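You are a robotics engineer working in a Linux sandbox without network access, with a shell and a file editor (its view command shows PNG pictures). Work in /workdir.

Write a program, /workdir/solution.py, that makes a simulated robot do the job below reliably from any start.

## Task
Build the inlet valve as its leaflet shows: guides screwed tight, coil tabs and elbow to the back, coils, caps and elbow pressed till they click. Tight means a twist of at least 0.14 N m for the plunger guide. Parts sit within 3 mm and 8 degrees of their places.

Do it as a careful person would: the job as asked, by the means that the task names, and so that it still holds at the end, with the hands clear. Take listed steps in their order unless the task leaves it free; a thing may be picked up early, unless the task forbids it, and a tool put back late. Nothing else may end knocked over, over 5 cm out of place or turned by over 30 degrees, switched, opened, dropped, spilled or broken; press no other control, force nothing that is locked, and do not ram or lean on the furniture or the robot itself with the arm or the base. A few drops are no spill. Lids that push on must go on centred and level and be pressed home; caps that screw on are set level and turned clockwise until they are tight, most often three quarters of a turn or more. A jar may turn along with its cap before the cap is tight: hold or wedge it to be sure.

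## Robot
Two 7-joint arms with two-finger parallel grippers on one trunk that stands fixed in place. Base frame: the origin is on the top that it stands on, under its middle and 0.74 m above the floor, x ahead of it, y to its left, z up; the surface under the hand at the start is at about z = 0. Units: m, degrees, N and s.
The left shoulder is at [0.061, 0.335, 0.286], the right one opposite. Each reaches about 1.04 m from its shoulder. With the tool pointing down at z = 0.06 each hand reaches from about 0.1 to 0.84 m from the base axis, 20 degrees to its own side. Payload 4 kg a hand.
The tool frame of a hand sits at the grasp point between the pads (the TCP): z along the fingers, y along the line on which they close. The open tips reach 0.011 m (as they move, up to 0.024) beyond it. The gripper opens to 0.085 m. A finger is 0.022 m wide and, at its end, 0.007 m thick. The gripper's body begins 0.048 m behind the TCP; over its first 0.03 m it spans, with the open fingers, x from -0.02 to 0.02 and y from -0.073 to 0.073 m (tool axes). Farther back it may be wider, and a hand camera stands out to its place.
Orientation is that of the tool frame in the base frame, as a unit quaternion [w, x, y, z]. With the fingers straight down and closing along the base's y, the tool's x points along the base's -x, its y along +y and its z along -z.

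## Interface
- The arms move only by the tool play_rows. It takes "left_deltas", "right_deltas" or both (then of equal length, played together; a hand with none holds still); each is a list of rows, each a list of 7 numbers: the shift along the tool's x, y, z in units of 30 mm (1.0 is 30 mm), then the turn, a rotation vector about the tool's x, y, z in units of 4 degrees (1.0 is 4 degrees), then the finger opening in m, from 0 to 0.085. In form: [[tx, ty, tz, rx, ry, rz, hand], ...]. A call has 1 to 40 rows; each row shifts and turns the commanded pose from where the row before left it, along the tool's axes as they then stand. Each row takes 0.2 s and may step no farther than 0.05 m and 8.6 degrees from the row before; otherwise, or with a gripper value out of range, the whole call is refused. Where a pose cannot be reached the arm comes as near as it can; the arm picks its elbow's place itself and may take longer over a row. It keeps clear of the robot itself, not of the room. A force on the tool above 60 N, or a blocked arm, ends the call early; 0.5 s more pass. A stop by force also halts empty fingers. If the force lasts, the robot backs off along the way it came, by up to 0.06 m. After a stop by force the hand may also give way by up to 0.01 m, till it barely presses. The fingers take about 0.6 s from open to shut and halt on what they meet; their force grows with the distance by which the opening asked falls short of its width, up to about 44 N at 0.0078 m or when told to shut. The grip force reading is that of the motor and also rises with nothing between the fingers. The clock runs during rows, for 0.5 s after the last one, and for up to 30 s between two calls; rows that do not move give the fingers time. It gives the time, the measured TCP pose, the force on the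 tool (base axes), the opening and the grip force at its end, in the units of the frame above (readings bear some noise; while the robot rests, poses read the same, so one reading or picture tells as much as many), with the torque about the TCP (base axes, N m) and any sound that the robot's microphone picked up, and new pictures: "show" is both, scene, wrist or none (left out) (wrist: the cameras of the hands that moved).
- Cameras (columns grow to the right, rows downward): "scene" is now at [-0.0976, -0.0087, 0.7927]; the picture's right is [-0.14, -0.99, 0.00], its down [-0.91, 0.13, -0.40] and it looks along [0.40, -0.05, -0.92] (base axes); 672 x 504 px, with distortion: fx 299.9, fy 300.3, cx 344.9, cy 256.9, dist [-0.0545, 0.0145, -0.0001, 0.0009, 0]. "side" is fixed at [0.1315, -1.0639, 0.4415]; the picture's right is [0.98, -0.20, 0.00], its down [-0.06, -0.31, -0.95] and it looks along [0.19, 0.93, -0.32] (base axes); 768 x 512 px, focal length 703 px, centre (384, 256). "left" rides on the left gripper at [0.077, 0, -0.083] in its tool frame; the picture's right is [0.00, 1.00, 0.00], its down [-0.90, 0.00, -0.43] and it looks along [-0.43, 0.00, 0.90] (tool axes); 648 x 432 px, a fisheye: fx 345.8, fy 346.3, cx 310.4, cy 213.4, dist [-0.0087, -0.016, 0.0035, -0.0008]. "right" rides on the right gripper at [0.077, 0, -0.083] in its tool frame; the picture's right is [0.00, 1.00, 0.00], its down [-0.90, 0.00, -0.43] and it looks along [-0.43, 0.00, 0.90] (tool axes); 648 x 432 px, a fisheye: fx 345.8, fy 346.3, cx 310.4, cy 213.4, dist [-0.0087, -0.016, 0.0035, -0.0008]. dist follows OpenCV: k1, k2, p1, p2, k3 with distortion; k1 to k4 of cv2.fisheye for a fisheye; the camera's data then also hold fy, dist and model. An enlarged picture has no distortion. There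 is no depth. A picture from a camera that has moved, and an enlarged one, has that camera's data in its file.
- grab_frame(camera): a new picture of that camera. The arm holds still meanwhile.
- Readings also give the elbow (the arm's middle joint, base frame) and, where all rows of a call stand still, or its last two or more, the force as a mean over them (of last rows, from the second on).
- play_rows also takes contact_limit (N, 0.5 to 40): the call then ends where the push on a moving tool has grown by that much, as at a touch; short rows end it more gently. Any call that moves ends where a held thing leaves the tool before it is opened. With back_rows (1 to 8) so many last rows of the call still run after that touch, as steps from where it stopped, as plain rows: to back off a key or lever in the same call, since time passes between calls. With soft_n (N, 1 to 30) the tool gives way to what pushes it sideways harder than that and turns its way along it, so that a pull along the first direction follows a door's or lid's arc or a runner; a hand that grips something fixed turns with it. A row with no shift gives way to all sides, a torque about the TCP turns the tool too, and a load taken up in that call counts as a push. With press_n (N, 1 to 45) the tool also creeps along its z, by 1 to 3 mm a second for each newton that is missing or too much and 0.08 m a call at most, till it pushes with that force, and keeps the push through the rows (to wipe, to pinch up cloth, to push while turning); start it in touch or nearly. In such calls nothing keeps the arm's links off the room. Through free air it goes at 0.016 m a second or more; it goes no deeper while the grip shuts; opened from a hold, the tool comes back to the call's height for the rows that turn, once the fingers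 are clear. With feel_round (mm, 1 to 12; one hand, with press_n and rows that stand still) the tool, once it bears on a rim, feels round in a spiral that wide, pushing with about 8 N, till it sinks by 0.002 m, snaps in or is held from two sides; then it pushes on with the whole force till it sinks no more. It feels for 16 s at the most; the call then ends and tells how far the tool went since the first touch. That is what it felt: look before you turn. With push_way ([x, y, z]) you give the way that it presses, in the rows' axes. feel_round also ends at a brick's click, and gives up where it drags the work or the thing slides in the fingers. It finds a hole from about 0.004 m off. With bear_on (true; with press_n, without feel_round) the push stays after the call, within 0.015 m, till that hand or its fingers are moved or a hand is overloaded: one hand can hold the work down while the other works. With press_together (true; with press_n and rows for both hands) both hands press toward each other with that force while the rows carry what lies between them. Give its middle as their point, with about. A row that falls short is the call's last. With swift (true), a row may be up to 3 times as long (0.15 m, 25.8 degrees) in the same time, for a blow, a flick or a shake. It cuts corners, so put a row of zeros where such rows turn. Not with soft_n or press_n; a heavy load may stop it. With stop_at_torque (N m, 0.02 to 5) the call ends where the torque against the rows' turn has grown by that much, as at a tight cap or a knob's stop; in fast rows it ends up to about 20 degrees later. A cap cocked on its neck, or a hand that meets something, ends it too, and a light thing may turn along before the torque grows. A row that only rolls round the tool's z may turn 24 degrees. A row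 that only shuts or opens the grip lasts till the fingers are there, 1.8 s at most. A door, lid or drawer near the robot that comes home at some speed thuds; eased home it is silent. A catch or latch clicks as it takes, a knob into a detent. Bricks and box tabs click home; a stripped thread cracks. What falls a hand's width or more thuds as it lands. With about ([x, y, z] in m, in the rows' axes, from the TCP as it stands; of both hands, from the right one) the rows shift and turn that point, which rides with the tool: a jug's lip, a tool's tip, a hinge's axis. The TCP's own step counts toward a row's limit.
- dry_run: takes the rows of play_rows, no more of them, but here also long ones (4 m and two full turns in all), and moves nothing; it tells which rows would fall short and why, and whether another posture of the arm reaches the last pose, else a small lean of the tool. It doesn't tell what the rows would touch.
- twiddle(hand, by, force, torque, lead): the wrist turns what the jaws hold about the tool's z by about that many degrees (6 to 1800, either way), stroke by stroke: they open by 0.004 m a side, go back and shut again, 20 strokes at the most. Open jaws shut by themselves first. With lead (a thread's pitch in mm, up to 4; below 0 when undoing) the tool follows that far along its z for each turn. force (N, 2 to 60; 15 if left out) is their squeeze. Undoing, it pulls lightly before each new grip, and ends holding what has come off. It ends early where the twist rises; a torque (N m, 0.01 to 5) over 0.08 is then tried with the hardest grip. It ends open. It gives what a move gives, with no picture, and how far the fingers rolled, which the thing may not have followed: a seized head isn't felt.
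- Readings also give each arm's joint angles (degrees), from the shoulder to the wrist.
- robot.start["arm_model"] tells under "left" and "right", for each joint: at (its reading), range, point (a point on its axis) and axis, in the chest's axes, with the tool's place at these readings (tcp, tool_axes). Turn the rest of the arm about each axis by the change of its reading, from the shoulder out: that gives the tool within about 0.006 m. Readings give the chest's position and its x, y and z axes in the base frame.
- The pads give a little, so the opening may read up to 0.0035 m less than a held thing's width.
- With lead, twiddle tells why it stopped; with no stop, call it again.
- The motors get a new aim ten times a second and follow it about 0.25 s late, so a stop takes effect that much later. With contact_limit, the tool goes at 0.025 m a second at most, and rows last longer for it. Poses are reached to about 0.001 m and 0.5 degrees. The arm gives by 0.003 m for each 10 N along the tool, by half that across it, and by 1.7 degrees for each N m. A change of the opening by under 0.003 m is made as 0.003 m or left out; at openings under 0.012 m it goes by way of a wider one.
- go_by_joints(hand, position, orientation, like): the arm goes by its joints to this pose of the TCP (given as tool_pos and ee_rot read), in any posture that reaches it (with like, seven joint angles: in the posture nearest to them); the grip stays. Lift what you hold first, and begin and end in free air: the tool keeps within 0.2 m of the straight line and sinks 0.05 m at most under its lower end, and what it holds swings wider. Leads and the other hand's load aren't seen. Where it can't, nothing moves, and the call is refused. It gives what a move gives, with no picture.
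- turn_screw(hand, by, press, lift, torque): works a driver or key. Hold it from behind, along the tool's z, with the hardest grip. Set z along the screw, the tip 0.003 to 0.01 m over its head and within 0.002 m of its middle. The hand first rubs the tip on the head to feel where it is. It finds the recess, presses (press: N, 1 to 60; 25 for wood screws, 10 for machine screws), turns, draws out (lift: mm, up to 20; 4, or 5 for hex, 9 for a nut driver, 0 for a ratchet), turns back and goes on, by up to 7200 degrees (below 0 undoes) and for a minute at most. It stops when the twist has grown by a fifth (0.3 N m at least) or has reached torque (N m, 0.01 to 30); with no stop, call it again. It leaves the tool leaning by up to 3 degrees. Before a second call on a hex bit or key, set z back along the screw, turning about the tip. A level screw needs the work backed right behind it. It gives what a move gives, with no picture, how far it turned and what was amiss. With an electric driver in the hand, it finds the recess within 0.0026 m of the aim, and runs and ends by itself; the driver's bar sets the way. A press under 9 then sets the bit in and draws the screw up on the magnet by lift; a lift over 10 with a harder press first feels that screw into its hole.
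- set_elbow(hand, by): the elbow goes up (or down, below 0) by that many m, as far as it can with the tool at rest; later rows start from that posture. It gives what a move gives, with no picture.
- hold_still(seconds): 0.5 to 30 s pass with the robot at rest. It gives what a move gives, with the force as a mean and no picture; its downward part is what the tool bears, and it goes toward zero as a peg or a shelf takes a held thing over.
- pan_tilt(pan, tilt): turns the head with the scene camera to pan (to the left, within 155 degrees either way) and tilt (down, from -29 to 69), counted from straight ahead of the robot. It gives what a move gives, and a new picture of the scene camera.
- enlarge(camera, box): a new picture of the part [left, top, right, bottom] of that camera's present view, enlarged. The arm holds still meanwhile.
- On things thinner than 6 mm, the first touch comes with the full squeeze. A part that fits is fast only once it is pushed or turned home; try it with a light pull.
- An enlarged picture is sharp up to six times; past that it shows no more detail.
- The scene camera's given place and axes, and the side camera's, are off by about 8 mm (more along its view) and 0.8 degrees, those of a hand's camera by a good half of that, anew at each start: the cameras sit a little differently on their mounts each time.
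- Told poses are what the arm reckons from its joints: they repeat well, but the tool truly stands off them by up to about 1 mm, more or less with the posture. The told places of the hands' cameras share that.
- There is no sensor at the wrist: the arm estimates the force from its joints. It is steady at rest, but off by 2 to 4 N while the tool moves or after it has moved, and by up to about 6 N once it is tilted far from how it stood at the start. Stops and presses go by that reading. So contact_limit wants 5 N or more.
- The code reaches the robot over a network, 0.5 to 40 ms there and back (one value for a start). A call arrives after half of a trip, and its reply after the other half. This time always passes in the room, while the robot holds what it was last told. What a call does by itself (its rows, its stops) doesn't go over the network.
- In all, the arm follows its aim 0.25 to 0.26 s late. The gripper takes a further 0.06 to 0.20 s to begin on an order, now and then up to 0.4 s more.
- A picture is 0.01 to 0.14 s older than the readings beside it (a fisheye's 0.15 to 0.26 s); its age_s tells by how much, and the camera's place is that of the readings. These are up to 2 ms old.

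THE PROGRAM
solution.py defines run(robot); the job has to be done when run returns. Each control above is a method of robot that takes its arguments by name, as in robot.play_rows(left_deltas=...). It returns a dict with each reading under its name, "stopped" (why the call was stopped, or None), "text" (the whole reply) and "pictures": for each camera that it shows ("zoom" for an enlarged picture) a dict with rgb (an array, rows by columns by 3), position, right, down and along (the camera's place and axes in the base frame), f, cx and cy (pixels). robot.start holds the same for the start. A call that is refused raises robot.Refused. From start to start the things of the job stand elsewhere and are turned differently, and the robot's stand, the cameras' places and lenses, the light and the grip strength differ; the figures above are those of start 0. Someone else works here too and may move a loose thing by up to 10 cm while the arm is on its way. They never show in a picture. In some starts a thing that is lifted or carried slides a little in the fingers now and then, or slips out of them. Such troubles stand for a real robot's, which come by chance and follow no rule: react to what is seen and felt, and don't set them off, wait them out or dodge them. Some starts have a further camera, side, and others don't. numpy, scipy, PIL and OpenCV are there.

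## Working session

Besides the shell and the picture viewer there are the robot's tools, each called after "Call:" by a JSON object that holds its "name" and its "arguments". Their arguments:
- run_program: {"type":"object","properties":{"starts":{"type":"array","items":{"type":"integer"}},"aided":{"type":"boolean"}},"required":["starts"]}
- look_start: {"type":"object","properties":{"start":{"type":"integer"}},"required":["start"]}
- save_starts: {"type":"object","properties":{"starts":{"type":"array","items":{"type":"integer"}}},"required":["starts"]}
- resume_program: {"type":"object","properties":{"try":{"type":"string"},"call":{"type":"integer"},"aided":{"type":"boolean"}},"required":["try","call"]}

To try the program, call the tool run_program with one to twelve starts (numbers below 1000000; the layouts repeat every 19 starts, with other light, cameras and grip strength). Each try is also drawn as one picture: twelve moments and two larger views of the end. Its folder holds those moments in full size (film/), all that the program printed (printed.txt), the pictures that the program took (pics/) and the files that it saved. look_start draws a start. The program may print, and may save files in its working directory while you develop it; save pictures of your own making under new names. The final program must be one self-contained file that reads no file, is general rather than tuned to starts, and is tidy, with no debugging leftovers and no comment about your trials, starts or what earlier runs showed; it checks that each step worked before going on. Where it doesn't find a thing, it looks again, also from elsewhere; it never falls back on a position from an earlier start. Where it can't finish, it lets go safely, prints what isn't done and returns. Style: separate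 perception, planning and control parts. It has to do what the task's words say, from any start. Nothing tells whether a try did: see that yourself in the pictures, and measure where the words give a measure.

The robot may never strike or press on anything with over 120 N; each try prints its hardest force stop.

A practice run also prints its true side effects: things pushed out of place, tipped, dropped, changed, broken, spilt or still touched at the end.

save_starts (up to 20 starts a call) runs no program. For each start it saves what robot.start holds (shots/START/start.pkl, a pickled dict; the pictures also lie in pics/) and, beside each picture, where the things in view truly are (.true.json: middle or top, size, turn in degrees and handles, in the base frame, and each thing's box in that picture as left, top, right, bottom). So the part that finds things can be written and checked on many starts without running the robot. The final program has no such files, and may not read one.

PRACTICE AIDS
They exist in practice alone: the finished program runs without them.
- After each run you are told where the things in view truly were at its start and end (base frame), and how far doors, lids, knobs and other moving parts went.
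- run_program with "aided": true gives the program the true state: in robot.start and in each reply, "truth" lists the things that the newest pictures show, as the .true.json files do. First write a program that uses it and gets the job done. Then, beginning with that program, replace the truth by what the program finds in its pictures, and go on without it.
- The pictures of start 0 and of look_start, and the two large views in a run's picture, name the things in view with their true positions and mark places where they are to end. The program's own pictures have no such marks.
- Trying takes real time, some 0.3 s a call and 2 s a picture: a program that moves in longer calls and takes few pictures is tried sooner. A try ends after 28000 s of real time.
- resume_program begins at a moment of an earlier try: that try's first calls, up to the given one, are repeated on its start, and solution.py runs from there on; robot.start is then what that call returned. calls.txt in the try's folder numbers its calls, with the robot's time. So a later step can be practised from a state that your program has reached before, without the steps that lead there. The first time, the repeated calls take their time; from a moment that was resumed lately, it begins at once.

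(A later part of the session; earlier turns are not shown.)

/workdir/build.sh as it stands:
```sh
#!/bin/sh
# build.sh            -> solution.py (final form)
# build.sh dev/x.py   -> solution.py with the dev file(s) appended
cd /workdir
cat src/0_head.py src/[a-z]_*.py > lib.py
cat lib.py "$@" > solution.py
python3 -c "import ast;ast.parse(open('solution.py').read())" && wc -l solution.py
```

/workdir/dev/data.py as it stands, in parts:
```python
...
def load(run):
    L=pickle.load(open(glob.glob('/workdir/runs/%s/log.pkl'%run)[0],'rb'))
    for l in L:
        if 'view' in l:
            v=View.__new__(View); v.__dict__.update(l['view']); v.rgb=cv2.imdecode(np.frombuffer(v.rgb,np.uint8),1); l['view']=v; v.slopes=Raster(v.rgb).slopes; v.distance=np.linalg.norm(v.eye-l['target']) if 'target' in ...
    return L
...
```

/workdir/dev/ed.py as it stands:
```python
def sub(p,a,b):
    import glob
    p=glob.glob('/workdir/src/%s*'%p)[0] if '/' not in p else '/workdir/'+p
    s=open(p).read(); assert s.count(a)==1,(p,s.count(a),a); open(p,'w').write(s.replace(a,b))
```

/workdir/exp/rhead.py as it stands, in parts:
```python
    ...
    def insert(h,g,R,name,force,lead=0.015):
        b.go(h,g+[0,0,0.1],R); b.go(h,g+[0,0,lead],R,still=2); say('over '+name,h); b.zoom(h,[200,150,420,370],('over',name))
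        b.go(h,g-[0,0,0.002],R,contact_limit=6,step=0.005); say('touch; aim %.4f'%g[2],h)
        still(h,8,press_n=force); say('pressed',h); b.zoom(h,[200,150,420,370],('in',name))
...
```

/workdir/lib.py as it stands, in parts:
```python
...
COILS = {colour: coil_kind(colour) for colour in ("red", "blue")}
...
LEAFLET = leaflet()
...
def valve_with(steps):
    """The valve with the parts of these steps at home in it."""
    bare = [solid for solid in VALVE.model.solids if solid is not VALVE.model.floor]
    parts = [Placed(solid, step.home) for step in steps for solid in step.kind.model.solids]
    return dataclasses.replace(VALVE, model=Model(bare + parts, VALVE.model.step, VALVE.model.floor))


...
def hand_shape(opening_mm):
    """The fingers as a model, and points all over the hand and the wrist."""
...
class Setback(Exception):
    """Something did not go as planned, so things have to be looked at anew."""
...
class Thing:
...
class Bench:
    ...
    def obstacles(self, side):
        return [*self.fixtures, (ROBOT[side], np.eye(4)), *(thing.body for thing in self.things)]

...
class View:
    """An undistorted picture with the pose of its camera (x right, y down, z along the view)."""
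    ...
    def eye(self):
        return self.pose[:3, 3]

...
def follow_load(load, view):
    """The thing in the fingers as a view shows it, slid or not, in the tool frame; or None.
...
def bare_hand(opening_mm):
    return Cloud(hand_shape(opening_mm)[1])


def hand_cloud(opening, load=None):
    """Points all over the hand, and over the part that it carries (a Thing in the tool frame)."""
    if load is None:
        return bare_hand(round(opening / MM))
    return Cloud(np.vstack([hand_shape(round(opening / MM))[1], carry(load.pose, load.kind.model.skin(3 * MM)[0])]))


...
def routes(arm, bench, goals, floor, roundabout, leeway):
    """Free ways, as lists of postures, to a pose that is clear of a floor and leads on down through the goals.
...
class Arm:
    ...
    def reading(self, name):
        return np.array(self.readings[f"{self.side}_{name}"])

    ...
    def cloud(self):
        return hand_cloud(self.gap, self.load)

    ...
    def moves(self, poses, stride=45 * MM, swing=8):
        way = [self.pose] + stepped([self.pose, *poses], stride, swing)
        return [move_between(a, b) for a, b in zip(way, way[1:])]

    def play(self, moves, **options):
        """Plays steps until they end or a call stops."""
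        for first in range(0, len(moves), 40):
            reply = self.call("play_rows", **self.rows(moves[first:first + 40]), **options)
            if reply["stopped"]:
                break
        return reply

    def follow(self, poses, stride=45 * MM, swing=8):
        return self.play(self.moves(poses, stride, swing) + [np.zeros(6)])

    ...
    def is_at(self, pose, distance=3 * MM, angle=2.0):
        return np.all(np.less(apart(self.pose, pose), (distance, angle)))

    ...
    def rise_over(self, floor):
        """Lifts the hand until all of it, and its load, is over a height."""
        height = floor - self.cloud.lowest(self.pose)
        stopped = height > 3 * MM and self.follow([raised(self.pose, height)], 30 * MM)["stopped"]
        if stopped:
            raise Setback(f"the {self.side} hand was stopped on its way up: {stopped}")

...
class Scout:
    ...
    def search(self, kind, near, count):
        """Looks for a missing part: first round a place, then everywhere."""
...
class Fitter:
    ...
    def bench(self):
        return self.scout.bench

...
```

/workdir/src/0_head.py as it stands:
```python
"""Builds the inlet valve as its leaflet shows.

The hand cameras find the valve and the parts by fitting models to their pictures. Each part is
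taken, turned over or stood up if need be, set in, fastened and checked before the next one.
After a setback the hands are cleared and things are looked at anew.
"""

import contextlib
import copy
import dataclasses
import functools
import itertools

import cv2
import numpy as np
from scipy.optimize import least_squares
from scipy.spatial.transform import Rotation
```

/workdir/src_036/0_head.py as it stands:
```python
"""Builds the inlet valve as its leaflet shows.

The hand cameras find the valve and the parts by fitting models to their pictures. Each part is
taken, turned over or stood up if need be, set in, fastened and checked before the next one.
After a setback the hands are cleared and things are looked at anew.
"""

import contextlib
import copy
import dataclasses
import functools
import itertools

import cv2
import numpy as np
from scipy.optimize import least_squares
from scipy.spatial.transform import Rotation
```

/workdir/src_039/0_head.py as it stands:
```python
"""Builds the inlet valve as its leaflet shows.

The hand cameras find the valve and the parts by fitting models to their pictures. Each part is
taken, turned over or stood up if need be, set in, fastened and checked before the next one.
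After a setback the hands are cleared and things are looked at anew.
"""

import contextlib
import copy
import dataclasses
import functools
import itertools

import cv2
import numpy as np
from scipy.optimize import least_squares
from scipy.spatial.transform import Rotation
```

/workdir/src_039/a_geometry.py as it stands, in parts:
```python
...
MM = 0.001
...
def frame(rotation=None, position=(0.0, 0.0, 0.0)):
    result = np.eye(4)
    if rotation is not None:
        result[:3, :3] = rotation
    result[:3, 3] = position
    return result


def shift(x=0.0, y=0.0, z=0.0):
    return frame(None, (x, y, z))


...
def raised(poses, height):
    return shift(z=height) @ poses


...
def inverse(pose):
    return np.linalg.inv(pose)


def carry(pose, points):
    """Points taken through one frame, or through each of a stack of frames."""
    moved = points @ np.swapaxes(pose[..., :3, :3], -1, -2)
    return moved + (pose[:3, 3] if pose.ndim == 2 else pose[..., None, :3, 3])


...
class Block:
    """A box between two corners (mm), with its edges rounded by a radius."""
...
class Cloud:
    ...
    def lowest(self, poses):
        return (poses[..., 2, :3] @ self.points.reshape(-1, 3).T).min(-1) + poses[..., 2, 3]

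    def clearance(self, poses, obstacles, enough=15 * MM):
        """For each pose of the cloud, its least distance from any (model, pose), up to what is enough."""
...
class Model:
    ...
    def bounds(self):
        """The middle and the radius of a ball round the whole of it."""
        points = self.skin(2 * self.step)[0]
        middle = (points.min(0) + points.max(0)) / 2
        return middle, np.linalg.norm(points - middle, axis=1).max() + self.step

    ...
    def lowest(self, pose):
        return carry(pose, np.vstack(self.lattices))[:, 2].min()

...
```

View /workdir/pics/a.png

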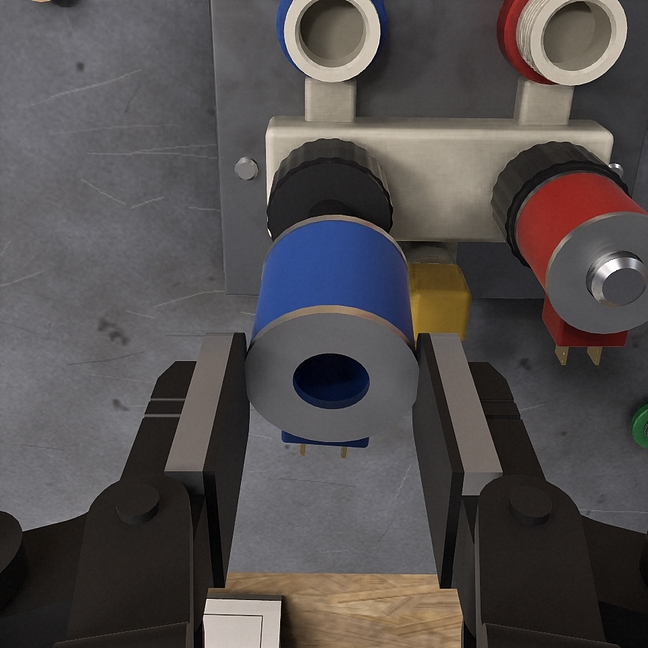

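```bash
cd /workdir && python3 - <<'E'
import pickle,sys,glob,re; sys.path.insert(0,'.')
import numpy as np
np.set_printoptions(precision=3,suppress=True,linewidth=170)
for run in ('038_start173','039_start310','039_start311'):
  for s in pickle.load(open('runs/%s/states.pkl'%run,'rb')):
    r=s['readings']; side=s['goal'][0]
    if 'met' in s['m'] or 'reach' in s['m']:
        print(run,s['n'],s['m'][:40],'pos',r[side+'_tool_pos'],'rot',r[side+'_ee_rot'],'F',r[side+'_ft_force'],'J',r[side+'_joint angles'],'goal',s['goal'][1][:3,3], r.get('stopped'))
# slides
print()
for f in sorted(glob.glob('runs/03[3-9]_*/log.txt')):
    L=open(f).read().split('\n'); cur=None
    for i,l in enumerate(L):
        m=re.search(r'=== DO (.*) attempt',l)
        if m: cur=m.group(1)
        m=re.search(r' plan \w+ final (\w+)',l)
        if m: fin=m.group(1)
        m=re.search(r'load v\[\d+\] \[(.*?)\] (\d+) ([\d.]+)',l)
        if m and np.linalg.norm(np.array(m.group(1).split(),float))>7:
            nxt=next((x for x in L[i+1:] if 'SETBACK' in x or '=== DO' in x or ' plan ' in x),'')
            print(f[5:17],cur.split(' (')[0],fin,np.array(m.group(1).split(),float),m.group(2),m.group(3),'->',re.sub(r'\s+',' ',nxt)[10:70])
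E
sed -n 140,151p runs/039_start310/log.txt | sed -e 's/  */ /g' | cut -c1-200
```

```text
038_start173 583 the guide met something on its way down pos [0.395, 0.3511, 0.0693] rot [-0.298, 0.689, 0.4, 0.526] F [0.7, 2.4, 2.9] J [53.5, 66.3, 2.0, 129.7, -106.9, -67.3, -15.9] goal [0.394 0.35  0.081] stopped in row 7 (left hand): the arm was blocked (hand on something outside); the commanded pose is now the measured one
039_start310 351 the guide met something on its way down pos [0.4235, -0.1467, 0.071] rot [0.205, 0.745, -0.273, 0.572] F [3.3, -1.0, 0.1] J [70.8, 64.7, 0.9, 112.2, -111.1, -75.3, 2.9] goal [ 0.423 -0.148  0.08 ] stopped in row 4 (right hand): the force on the tool changed by as much as was asked; the commanded pose now lies on the row's line, as far along as the tool got
039_start311 677 the right arm does not reach its goal pos [0.1541, -0.3424, 0.0916] rot [-0.136, 0.86, -0.376, -0.315] F [0.4, -0.3, 4.4] J [-29.8, 33.0, 6.7, 138.0, -13.4, 50.0, 1.9] goal [ 0.153 -0.343  0.063] None
039_start311 768 the right arm does not reach its goal pos [0.2792, 0.1727, 0.0644] rot [-0.23, 0.734, 0.561, 0.306] F [0.4, 1.9, 1.0] J [62.4, 42.8, 1.9, 128.6, 17.1, -37.1, -4.8] goal [0.279 0.173 0.064] stopped in row 2 (right hand): the held thing left the tool; the commanded pose is now the measured one

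034_start127 guide True [0.3 0.1 8.2] 1 0.5 -> === DO guide (blue seat) attempt 0 call 528 MB 414
 559.2 51 stock wanting {}
 569.0 52 study v[70, 71] guide@[ 296.9 -145.6 24.9] tilt 106 hd 150 sup 0.46 sh 0.40
 569.0 53 plan right final False lean 31/75 open 29.1/29.1 cost 6.1 goal [ 439.5 -161.3 11. ] grip [-20.3 -0.5 44.9] 
 572.0 53 grip 29.1 -> 29.6 g 0.0 F [-1. -0.5 -1.2] Tz -0.09 dT 0.00
 577.1 53 hoverfit v[72] [-0.4 0.8 0. ] 0.59 was 0.46
 581.0 53 #338 r play_rows {'contact_limit': 7} [ 313.4 -155.8 41.1] F [ 2.2 -0.7 1.8] Tz 0.05 w 29.6 g 0.0 
 581.0 53 lower [-1.1 -0.4 -0.5 -0.3 0.1 0.1]
 582.1 53 grip 4.1 -> 13.3 g 43.6 F [ 2.1 -1. 1.9] Tz 0.04 dT 0.01
 594.8 53 load v[73] [0.7 1.1 0.6] 1 0.66 
 599.0 53 #351 r play_rows {'contact_limit': 7} [ 423.5 -146.7 71. ] F [ 3.3 -1. 0.1] Tz -0.17 w 13.3 g 43.5 STOP stopped in row 4 (right hand): the force on the tool changed by as muc 
 599.0 53 lower [16.8 0.3 -4.1 0.1 -0.7 0.4]
 599.0 53 !!! SETBACK the guide met something on its way down call 351
```

```bash
cd /workdir && grep -n "class Cloud" -A48 src/*.py | cut -d- -f3- | cut -c1-130; grep -n "def lattice" -A12 src/a_geometry.py | cut -c1-130; grep -n "class Model" -A42 src/a_geometry.py | cut -c1-130; grep -n "clearance(" src/*.py | cut -c1-170
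```

```text
src/a_geometry.py:272:class Cloud:
    """Points in small clusters, each with a ball round it."""

    def __init__(self, points):
        groups = [points]
        while len(groups[0]) > 32:
            groups = [half for group in groups
                      for half in np.array_split(group[np.argsort(group[:, np.ptp(group, axis=0).argmax()])], 2)]
        self.points = np.array([np.resize(group, groups[0].shape) for group in groups])
        self.middles = (self.points.min(1) + self.points.max(1)) / 2
        self.radii = np.linalg.norm(self.points - self.middles[:, None], axis=-1).max(1)

    def lowest(self, poses):
        return (poses[..., 2, :3] @ self.points.reshape(-1, 3).T).min(-1) + poses[..., 2, 3]

    def clearance(self, poses, obstacles, enough=15 * MM):
        """For each pose of the cloud, its least distance from any (model, pose), up to what is enough."""
        gaps = np.full(len(poses), enough)
        for model, pose in obstacles:
            local = inverse(pose) @ poses
            middles = carry(local, self.middles)
            which, cluster = np.nonzero(np.linalg.norm(middles - model.bounds[0], axis=-1) - self.radii
                                        < model.bounds[1] + enough)
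            for solid in model.solids if len(which) else ():
                near = solid.distance(middles[which, cluster]) - self.radii[cluster] < gaps[which] + 2 * MM
                points = carry(local[which[near]], self.points[cluster[near]])
                np.minimum.at(gaps, which[near], solid.distance(points).min(1))
        return gaps


class Model:
    """A rigid thing made of solids."""

    def __init__(self, solids, step=1.5 * MM, floor=None):
        self.solids, self.step = [*solids, floor] if floor else solids, step
        self.floor = floor      # one more solid, on which other things may lie

    def lattices(self):
        return [solid.lattice(max(self.step, 20 * MM)) for solid in self.solids if solid is not self.floor]

    def bounds(self):
        """The middle and the radius of a ball round the whole of it."""
        points = self.skin(2 * self.step)[0]
        middle = (points.min(0) + points.max(0)) / 2
        return middle, np.linalg.norm(points - middle, axis=1).max() + self.step

    def distance(self, points):
186:    def lattice(self, step):
187-        """Points round each of its corners."""
188-        around = spaced(0, 2 * np.pi, min(step / self.corners[:, 0].max(), 0.4))
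189-        return np.array([(radius * np.cos(a), radius * np.sin(a), z) for radius, z in self.corners for a in around])
190-
191-    def skin(self, step):
192-        """Patches of the surface: (points, normals scaled by their area, paint)."""
193-        for a, b, normal, paint in self.stretches():
194-            length = np.linalg.norm(b - a)
195-            shares = spaced(0, 1, step / length)
196-            for radius, height in a + shares[:, None] * (b - a):
197-                around = spaced(0, 2 * np.pi, step / radius) + height / step
198-                c, s, one = np.cos(around), np.sin(around), np.ones(len(around))
--
234:    def lattice(self, step):
235-        """Points all over the surface, with its edges and corners among them."""
236-        ranges = [np.linspace(-1, 1, int(np.ceil(2 * h / step)) + 1) for h in self.half]
237-        points = np.array(list(itertools.product(*ranges)))
238-        points = points[np.abs(points).max(1) == 1] * self.half
239-        core = np.clip(points, self.rounding - self.half, self.half - self.rounding)
240-        return self.middle + core + self.rounding * unit(points - core)
241-
242-    def skin(self, step):
243-        for axis, side in itertools.product(range(3), (-1, 1)):
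244-            ranges = [spaced(-h, h, step) for h in self.half]
245-            ranges[axis] = [side * self.half[axis]]
246-            points = np.array(list(itertools.product(*ranges))) + self.middle
--
264:    def lattice(self, step):
265-        return carry(self.place, self.solid.lattice(step))
266-
267-    def skin(self, step):
268-        for points, normals, paint in self.solid.skin(step):
269-            yield carry(self.place, points), normals @ self.place[:3, :3].T, paint
270-
271-
272-class Cloud:
273-    """Points in small clusters, each with a ball round it."""
274-
275-    def __init__(self, points):
276-        groups = [points]
--
310:    def lattices(self):
311-        return [solid.lattice(max(self.step, 20 * MM)) for solid in self.solids if solid is not self.floor]
312-
313-    @functools.cached_property
314-    def bounds(self):
315-        """The middle and the radius of a ball round the whole of it."""
316-        points = self.skin(2 * self.step)[0]
317-        middle = (points.min(0) + points.max(0)) / 2
318-        return middle, np.linalg.norm(points - middle, axis=1).max() + self.step
319-
320-    def distance(self, points):
321-        return np.min([solid.distance(points) for solid in self.solids], axis=0)
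322-
302:class Model:
303-    """A rigid thing made of solids."""
304-
305-    def __init__(self, solids, step=1.5 * MM, floor=None):
306-        self.solids, self.step = [*solids, floor] if floor else solids, step
307-        self.floor = floor      # one more solid, on which other things may lie
308-
309-    @functools.cached_property
310-    def lattices(self):
311-        return [solid.lattice(max(self.step, 20 * MM)) for solid in self.solids if solid is not self.floor]
312-
313-    @functools.cached_property
314-    def bounds(self):
315-        """The middle and the radius of a ball round the whole of it."""
316-        points = self.skin(2 * self.step)[0]
317-        middle = (points.min(0) + points.max(0)) / 2
318-        return middle, np.linalg.norm(points - middle, axis=1).max() + self.step
319-
320-    def distance(self, points):
321-        return np.min([solid.distance(points) for solid in self.solids], axis=0)
322-
323-    def lowest(self, pose):
324-        return carry(pose, np.vstack(self.lattices))[:, 2].min()
325-
326-    def hides(self, points, eye):
327-        """Whether this thing stands between each point and the eye (both in its own frame)."""
328-        middle, radius = self.bounds
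329-        rays = unit(eye - points)
330-        nearest = np.sum((middle - points) * rays, axis=1)
331-        depth = np.sqrt(np.maximum(radius ** 2 - np.sum((middle - points) ** 2, axis=1) + nearest ** 2, 0))
332-        travelled = np.maximum(nearest - depth, 0.6 * MM)
333-        end = np.minimum(nearest + depth, np.linalg.norm(eye - points, axis=1))
334-        hidden = np.zeros(len(points), bool)
335-        going = np.flatnonzero(travelled < end)
336-        for _ in range(40):
337-            if not len(going):
338-                break
339-            gap = self.distance(points[going] + travelled[going, None] * rays[going])
340-            hidden[going] = gap < -0.2 * MM
341-            travelled[going] += np.maximum(gap, 0.7 * MM)
342-            going = going[~hidden[going] & (travelled[going] < end[going])]
343-        return hidden
344-
src/a_geometry.py:287:    def clearance(self, poses, obstacles, enough=15 * MM):
src/f_planning.py:56:    cost[arm.cloud.clearance(poses, bench.obstacles(arm.side)) < 12 * MM] = np.inf
src/f_planning.py:65:               for gaps in (cloud.clearance(poses, [obstacle]) for obstacle in obstacles))
src/f_planning.py:94:        if (cloud.clearance(poses, [thing.body for thing in bench.things]).min() > 12 * MM
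src/f_plans.py:35:        return hand_cloud(opening).clearance(stack, obstacles, 4 * MM).reshape(len(heights), -1).min(0)
src/f_plans.py:45:    return openings, costs + 0.7 * (SIGHT.clearance(poses, obstacles, 4 * MM) < 3 * MM)
src/f_plans.py:51:    return np.minimum(hand.clearance(grips, own, MM), hand.clearance(grips @ shift(z=MM), own, MM)) > 0.3 * MM
src/f_plans.py:279:        gaps = hand_cloud(opening).clearance(poses.reshape(-1, 4, 4), obstacles, 8 * MM).reshape(swept.shape)
src/f_plans.py:281:        costs += (0.7 * (SIGHT.clearance(poses[:, 0], obstacles, 4 * MM) < 3 * MM) + dice(len(costs))
src/i_handling.py:65:            if hand_cloud(plan.width).clearance(tool[None], self.bench.obstacles(arm.side))[0] < -1.5 * MM:
src/i_handling.py:211:        costs[arm.cloud.clearance(raised(poses, -40 * MM), self.bench.obstacles(arm.side)[1:]) < 5 * MM] += 10
```

```bash
cd /workdir && python3 - <<'E'
import sys,glob,re; sys.path.insert(0,'dev')
import numpy as np
from ed import sub
F=[]
for f in sorted(glob.glob('runs/03[3-9]_*/log.txt')):
    L=open(f).read().split('\n')
    for a,l in zip(L,L[1:]):
        if ' plan ' in a:
            m=re.search(r' grip .* F \[(.*?)\]',l)
            if m: F.append(np.linalg.norm(np.array(m.group(1).split(),float)))
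        m=re.search(r"contact_limit.* F \[(.*?)\]",l)
        if m and 'STOP' not in l: F.append(np.linalg.norm(np.array(m.group(1).split(),float)))
print(len(F),np.percentile(F,[50,90,99,99.8,100]))
sub('b_catalogue','''(Block((35, -47, -163), (80, 47, -140)), 24),
            (Block((-38, -38, -220), (38, 38, -85)), 26), (Block((-48, -48, -355), (48, 48, -220)), 34)]''','''(Block((35, -47, -163), (80, 47, -140)), 12),
            (Block((-38, -38, -220), (38, 38, -85)), 10), (Block((-48, -48, -355), (48, 48, -220)), 11)]''')
sub('b_catalogue','''(20, reach, tip - 58)), 13), (Block((-55, -18, -118), (-20, 18, -82)), 15),''','''(20, reach, tip - 58)), 10), (Block((-55, -18, -118), (-20, 18, -82)), 12),''')
sub('f_planning','''        if (cloud.clearance(poses, [thing.body for thing in bench.things]).min() > 12 * MM
''','''        if (cloud.clearance(raised(poses, -arm.sag), [thing.body for thing in bench.things]).min() > 12 * MM
''')
sub('g_control','''    @property
    def retreat(self):
        """How far the hand has to go up to be clear of the work."""
        return np.clip(0.12 - self.cloud.lowest(self.pose), 0, 70 * MM)
''','''    @property
    def sag(self):
        """How much more room the hand needs below it, as a load may slide down in the fingers."""
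        return 0.0 if self.load is None else 15 * MM

    @property
    def retreat(self):
        """How far the hand has to go up to be clear of the work."""
        return np.clip(0.12 - self.cloud.lowest(self.pose), 0, 70 * MM) + 2 * self.sag
''')
sub('g_control','''    def follow(self, poses, stride=45 * MM, swing=8):
        return self.play(self.moves(poses, stride, swing) + [np.zeros(6)])
''','''    def follow(self, poses, stride=45 * MM, swing=8, **options):
        return self.play(self.moves(poses, stride, swing) + [np.zeros(6)], **options)
''')
sub('g_control','''        stopped = not self.is_at(goal) and self.follow([goal])["stopped"]
''','''        care = dict(stride=5 * MM, swing=4, contact_limit=8) if self.load else {}
        stopped = not self.is_at(goal) and self.follow([goal], **care)["stopped"]
''')
sub('g_control','''            self.rise_over(floor)
            found = routes(self, bench, goals, floor, roundabout, leeway * MM)
''','''            self.rise_over(floor + self.sag)
            found = routes(self, bench, goals, floor + self.sag, roundabout, leeway * MM)
''')
sub('g_control','''            raise Setback(f"the {self.side} arm was stopped on its way: {reply['stopped']}")
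''','''            raise Setback(f"the {self.side} arm was stopped on its way: {reply['stopped']}")
        if np.linalg.norm(self.reading("ft_force")) > 14:
            raise Setback(f"the {self.side} hand has met something on its way")
''')
sub('i_handling','''            if hand_cloud(plan.width).clearance(tool[None], self.bench.obstacles(arm.side))[0] < -1.5 * MM:
''','''            slid = np.linalg.norm(carry(plan.grip, arm.load.middle) - arm.load.kind.model.bounds[0])
            gap = hand_cloud(plan.width).clearance(tool[None], self.bench.obstacles(arm.side))[0]
            if slid > 13 * MM or gap < -1.5 * MM:
''')
sub('d_studying','''(-6, -4, -2, 14, 16, 18)''','''(-6, -4, -2, *range(14, 25, 2))''')
E
sh build.sh; grep -n "def raised" -A3 src/a_geometry.py; cat > dev/t_wrist.py <<'E'
import sys; sys.path.insert(0,'dev')
from data import *
import json
from PIL import Image
print('points',len(hand_shape(30)[1]),bare_hand(30).points.shape)
for run,n in (('038_start173',583),('039_start310',351)):
    s=[s for s in pickle.load(open('runs/%s/states.pkl'%run,'rb')) if s['n']==n][0]; r=s['readings']; side=s['goal'][0]
    pose=frame(Rotation.from_quat(np.roll(r[side+'_ee_rot'],-1)).as_matrix(),r[side+'_tool_pos'])
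    valve=(valve_with(tuple(LEAFLET[k] for k in s['fitted'])).model,s['valve'])
    print(run,bare_hand(13).clearance(np.array([raised(pose,h*MM) for h in (20,10,0,-13)]),[valve])/MM)
L=load('039_start309'); v=L[171]['view']
j=json.load(open('runs/040_start309/pics/989_zoom.json')); print(list(j)); 
tool=frame(Rotation.from_quat([-0.008,1.0,0.001,-0.001]).as_matrix(),[0.2875,-0.1143,0.1661])
j['rgb']=np.array(Image.open('runs/040_start309/pics/989_zoom.png').convert('RGB'))
w=View(j,tool,np.eye(4)); w.pose=tool@inverse(v.tool)@v.pose; w.blinds=[(hand_shape(32)[0],tool)]; w.distance=.12; w.grey=v.grey
load_=Thing(COILS['blue'],inverse(tool)@shift(0.2875,-0.1143,0.1661-0.0309))
f=follow_load(load_,w); print(f and ((f.middle-load_.middle)/MM,f.support,f.score))
E
python3 dev/t_wrist.py
```

```text
2353 [2.0904545  4.37401379 7.16499282 8.65026886 9.06917857]
2630 solution.py
51:def raised(poses, height):
52-    return shift(z=height) @ poses
53-
54-
points 2484 (128, 20, 3)
038_start173 [ 7.6194 -2.5    -3.4    -3.4   ]
039_start310 [13.1733  3.1733 -0.1    -0.1   ]
['position', 'right', 'down', 'along', 'f', 'cx', 'cy', 'age_s']
(array([-0.3707,  0.1321, -6.3276]), np.float64(0.2913032040956325), np.float64(0.1787552078895469))
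```

```bash
cd /workdir && head -c 1500 dev/t_chain.py; (timeout 500 python3 dev/t_chain.py 1 > /tmp/c1.txt 2>&1 &  timeout 500 python3 dev/t_chain.py 2 > /tmp/c2.txt 2>&1; wait); tail -15 /tmp/c1.txt | cut -c1-220; tail -15 /tmp/c2.txt | cut -c1-220
```

```text
"""random dropped poses of each kind: does the planner's chain end in the valve?"""
import sys; sys.path.insert(0,'dev')
from t_state import *
st=pickle.load(open('runs/034_start129/states.pkl','rb'))[0]
arms,bench=restore(None,st); rng=np.random.default_rng(int(sys.argv[1])); everything=list(bench.loose)
RESTS={'coil':[(90,75),(90,-75),(90,105),(90,-135),(180,0)],'cap':[(90,0),(180,0)],'elbow':[(90,90),(90,-90),(90,180),(180,0),(35,0)],'screen':[(60,0),(118,0),(180,0)],'guide':[(106,0),(0,0)],'diaphragm':[(108,0),(47,0),(180,0),(75,0)],'plunger':[(90,0)]}
for i,step in enumerate(LEAFLET):
  K=step.kind
  if 'blue' in step.where or sys.argv[2:] and K.name.split()[-1] not in sys.argv[2:]: continue
  bench.valve.kind=valve_with(tuple(LEAFLET[:i]))
  others=[t for t in everything if any(s.kind is t.kind for s in LEAFLET[i+1:])]
  for tilt,spin in RESTS[K.name.split()[-1]]:
    while True:
        x,y=rng.uniform(.13,.48),rng.uniform(-.38,.25)
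        p=turn('z',rng.uniform(0,360))@turn('y',tilt)@turn('z',spin)@shifts(-K.model.bounds[0]); p=shift(x,y)@p
        p=raised(p,-bench.gap_under(K,p)); pts=carry(p,K.model.skin(2*MM)[0])
        if min(m.distance(carry(inverse(q),pts)).min() for m,q in [t.body for t in others+bench.fixed if t is not bench.valve]+[(FEET,np.eye(4))])>.002 and bench.valve.kind.model.distance(carry(inverse(bench.valve.pose),pts)).min()>-.0005 and np.ptp(bench.ground(pts))==0: break
    s='%s (%d,%d) at %.2f %.2f %.3f: '%(K.name,tilt,spin,x,y,K.model.lowest(pdiaphragm (180,0) at 0.47 0.08 0.011: r40/40 c32 t180 > l40/32 c20 t108 > r13/60 c10 t35 > r0/0 c3 t0 >  15s
diaphragm (75,0) at 0.23 -0.28 0.011: l0/75 c5 t0 >  1s
plunger (90,0) at 0.31 -0.31 0.011: l140/50 c8 t0 >  4s
guide (106,0) at 0.40 0.01 0.011: l4/4 c6 t106 > r31/75 c6 t0 > l0/0 c0 t0 >  5s
guide (0,0) at 0.14 -0.05 0.000: l0/0 c0 t0 >  0s
red coil (90,75) at 0.15 0.02 0.000: r45/60 c9 t90 > r50/40 c5 t0 > r0/0 c1 t0 >  8s
red coil (90,-75) at 0.41 -0.26 0.011: l40/65 c10 t90 > l40/50 c5 t0 > l0/0 c0 t0 >  6s
red coil (90,105) at 0.43 0.17 0.011: r35/40 c8 t90 > r40/50 c5 t0 > l0/0 c0 t0 >  4s
red coil (90,-135) at 0.23 -0.38 0.011: l5/40 c10 t90 > r40/50 c5 t0 > r0/0 c0 t0 >  4s
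red coil (180,0) at 0.38 0.15 0.011: l50/40 c7 t90 > r40/50 c4 t0 > r0/0 c1 t0 >  2s
screen (60,0) at 0.21 0.02 0.011: r10/50 c4 t0 >  3s
screen (118,0) at 0.47 -0.29 0.011: l18/40 c10 t60 > r55/5 c2 t0 >  6s
screen (180,0) at 0.44 -0.11 0.011: l20/42 c25 t118 > l3/55 c10 t60 > r60/0 c3 t0 >  9s
red cap (90,0) at 0.14 0.04 0.000: l25/65 c4 t0 > r0/0 c0 t0 >  1s
red cap (180,0) at 0.42 0.18 0.011: r50/40 c7 t90 > r50/40 c4 t0 > r0/0 c0 t0 >  2s
diaphragm (180,0) at 0.37 -0.31 0.011: r20/52 c19 t108 > r13/60 c8 t35 > l0/0 c3 t0 >  10s
diaphragm (75,0) at 0.20 0.18 0.011: r15/60 c5 t0 >  1s
plunger (90,0) at 0.43 0.03 0.011: r40/50 c7 t0 >  4s
guide (106,0) at 0.28 0.18 0.011: r31/75 c5 t0 > r0/0 c0 t0 >  2s
guide (0,0) at 0.29 0.19 0.011: r0/0 c0 t0 >  1s
red coil (90,75) at 0.26 0.23 0.011: r65/40 c9 t90 > r40/50 c5 t0 > r0/0 c0 t0 >  8s
red coil (90,-75) at 0.40 -0.12 0.011: l0/0 c16 t90 > r65/40 c11 t90 > l40/50 c6 t0 > r0/0 c1 t0 >  10s
red coil (90,105) at 0.16 -0.10 0.000: l15/60 c12 t90 > r40/50 c4 t0 > l0/0 c0 t0 >  4s
red coil (90,-135) at 0.31 0.23 0.011: l30/15 c8 t90 > r40/50 c4 t0 > r0/0 c0 t0 >  5s
red coil (180,0) at 0.23 0.20 0.011: r20/70 c9 t90 > l25/65 c5 t0 > l0/0 c0 t0 >  3s
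screen (60,0) at 0.13 -0.19 -0.000: l55/5 c3 t0 >  1s
screen (118,0) at 0.42 -0.31 0.011: r8/50 c12 t60 > l60/0 c2 t0 >  5s
screen (180,0) at 0.47 -0.10 0.011: l50/17 c26 t118 > r3/55 c10 t60 > l55/5 c3 t0 >  9s
red cap (90,0) at 0.15 -0.13 0.000: r24/70 c6 t0 > r0/0 c0 t0 >  3s
red cap (180,0) at 0.31 -0.38 0.011: r40/50 c7 t90 > l50/40 c5 t0 > r0/0 c0 t0 >  2s
```

```bash
cd /workdir && grep -hv "t0 >  [0-9]*s$" /tmp/c1.txt /tmp/c2.txt | cut -c1-200; echo ---; grep -h elbow /tmp/c1.txt /tmp/c2.txt | cut -c1-150; awk 'length>120' lib.py | wc -l; sh build.sh dev/rec.py; cp -r src src_041; python3 -c "print([(s,s%19) for s in (318,320,322,323,327,328,330,332)])"
```

```text
diaphragm (47,0) at 0.23 -0.07 0.024: NONE [(133, 'screen')] valve 4 8s
elbow (90,-90) at 0.36 -0.03 0.012: NONE [(-6, 'blue coil')] valve 1 5s
---
elbow (90,90) at 0.31 0.22 0.012: l30/60 c4 t0 >  3s
elbow (90,-90) at 0.46 -0.18 0.012: l10/10 c7 t90 > l60/30 c3 t0 >  4s
elbow (90,180) at 0.14 0.09 0.001: r0/0 c12 t90 > r55/35 c4 t0 >  5s
elbow (180,0) at 0.25 0.12 0.012: r30/60 c11 t90 > l55/35 c4 t0 >  6s
elbow (35,0) at 0.29 -0.30 0.011: l15/20 c3 t0 >  1s
elbow (90,90) at 0.16 -0.00 0.001: l0/0 c7 t90 > r60/30 c3 t0 >  5s
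elbow (90,-90) at 0.36 -0.03 0.012: NONE [(-6, 'blue coil')] valve 1 5s
elbow (90,180) at 0.28 0.04 0.012: r0/0 c11 t90 > r55/35 c4 t0 >  5s
elbow (180,0) at 0.35 0.23 0.012: r25/65 c11 t90 > l60/30 c4 t0 >  6s
elbow (35,0) at 0.27 -0.26 0.011: l15/20 c3 t0 >  1s
0
2710 solution.py
[(318, 14), (320, 16), (322, 18), (323, 0), (327, 4), (328, 5), (330, 7), (332, 9)]
```

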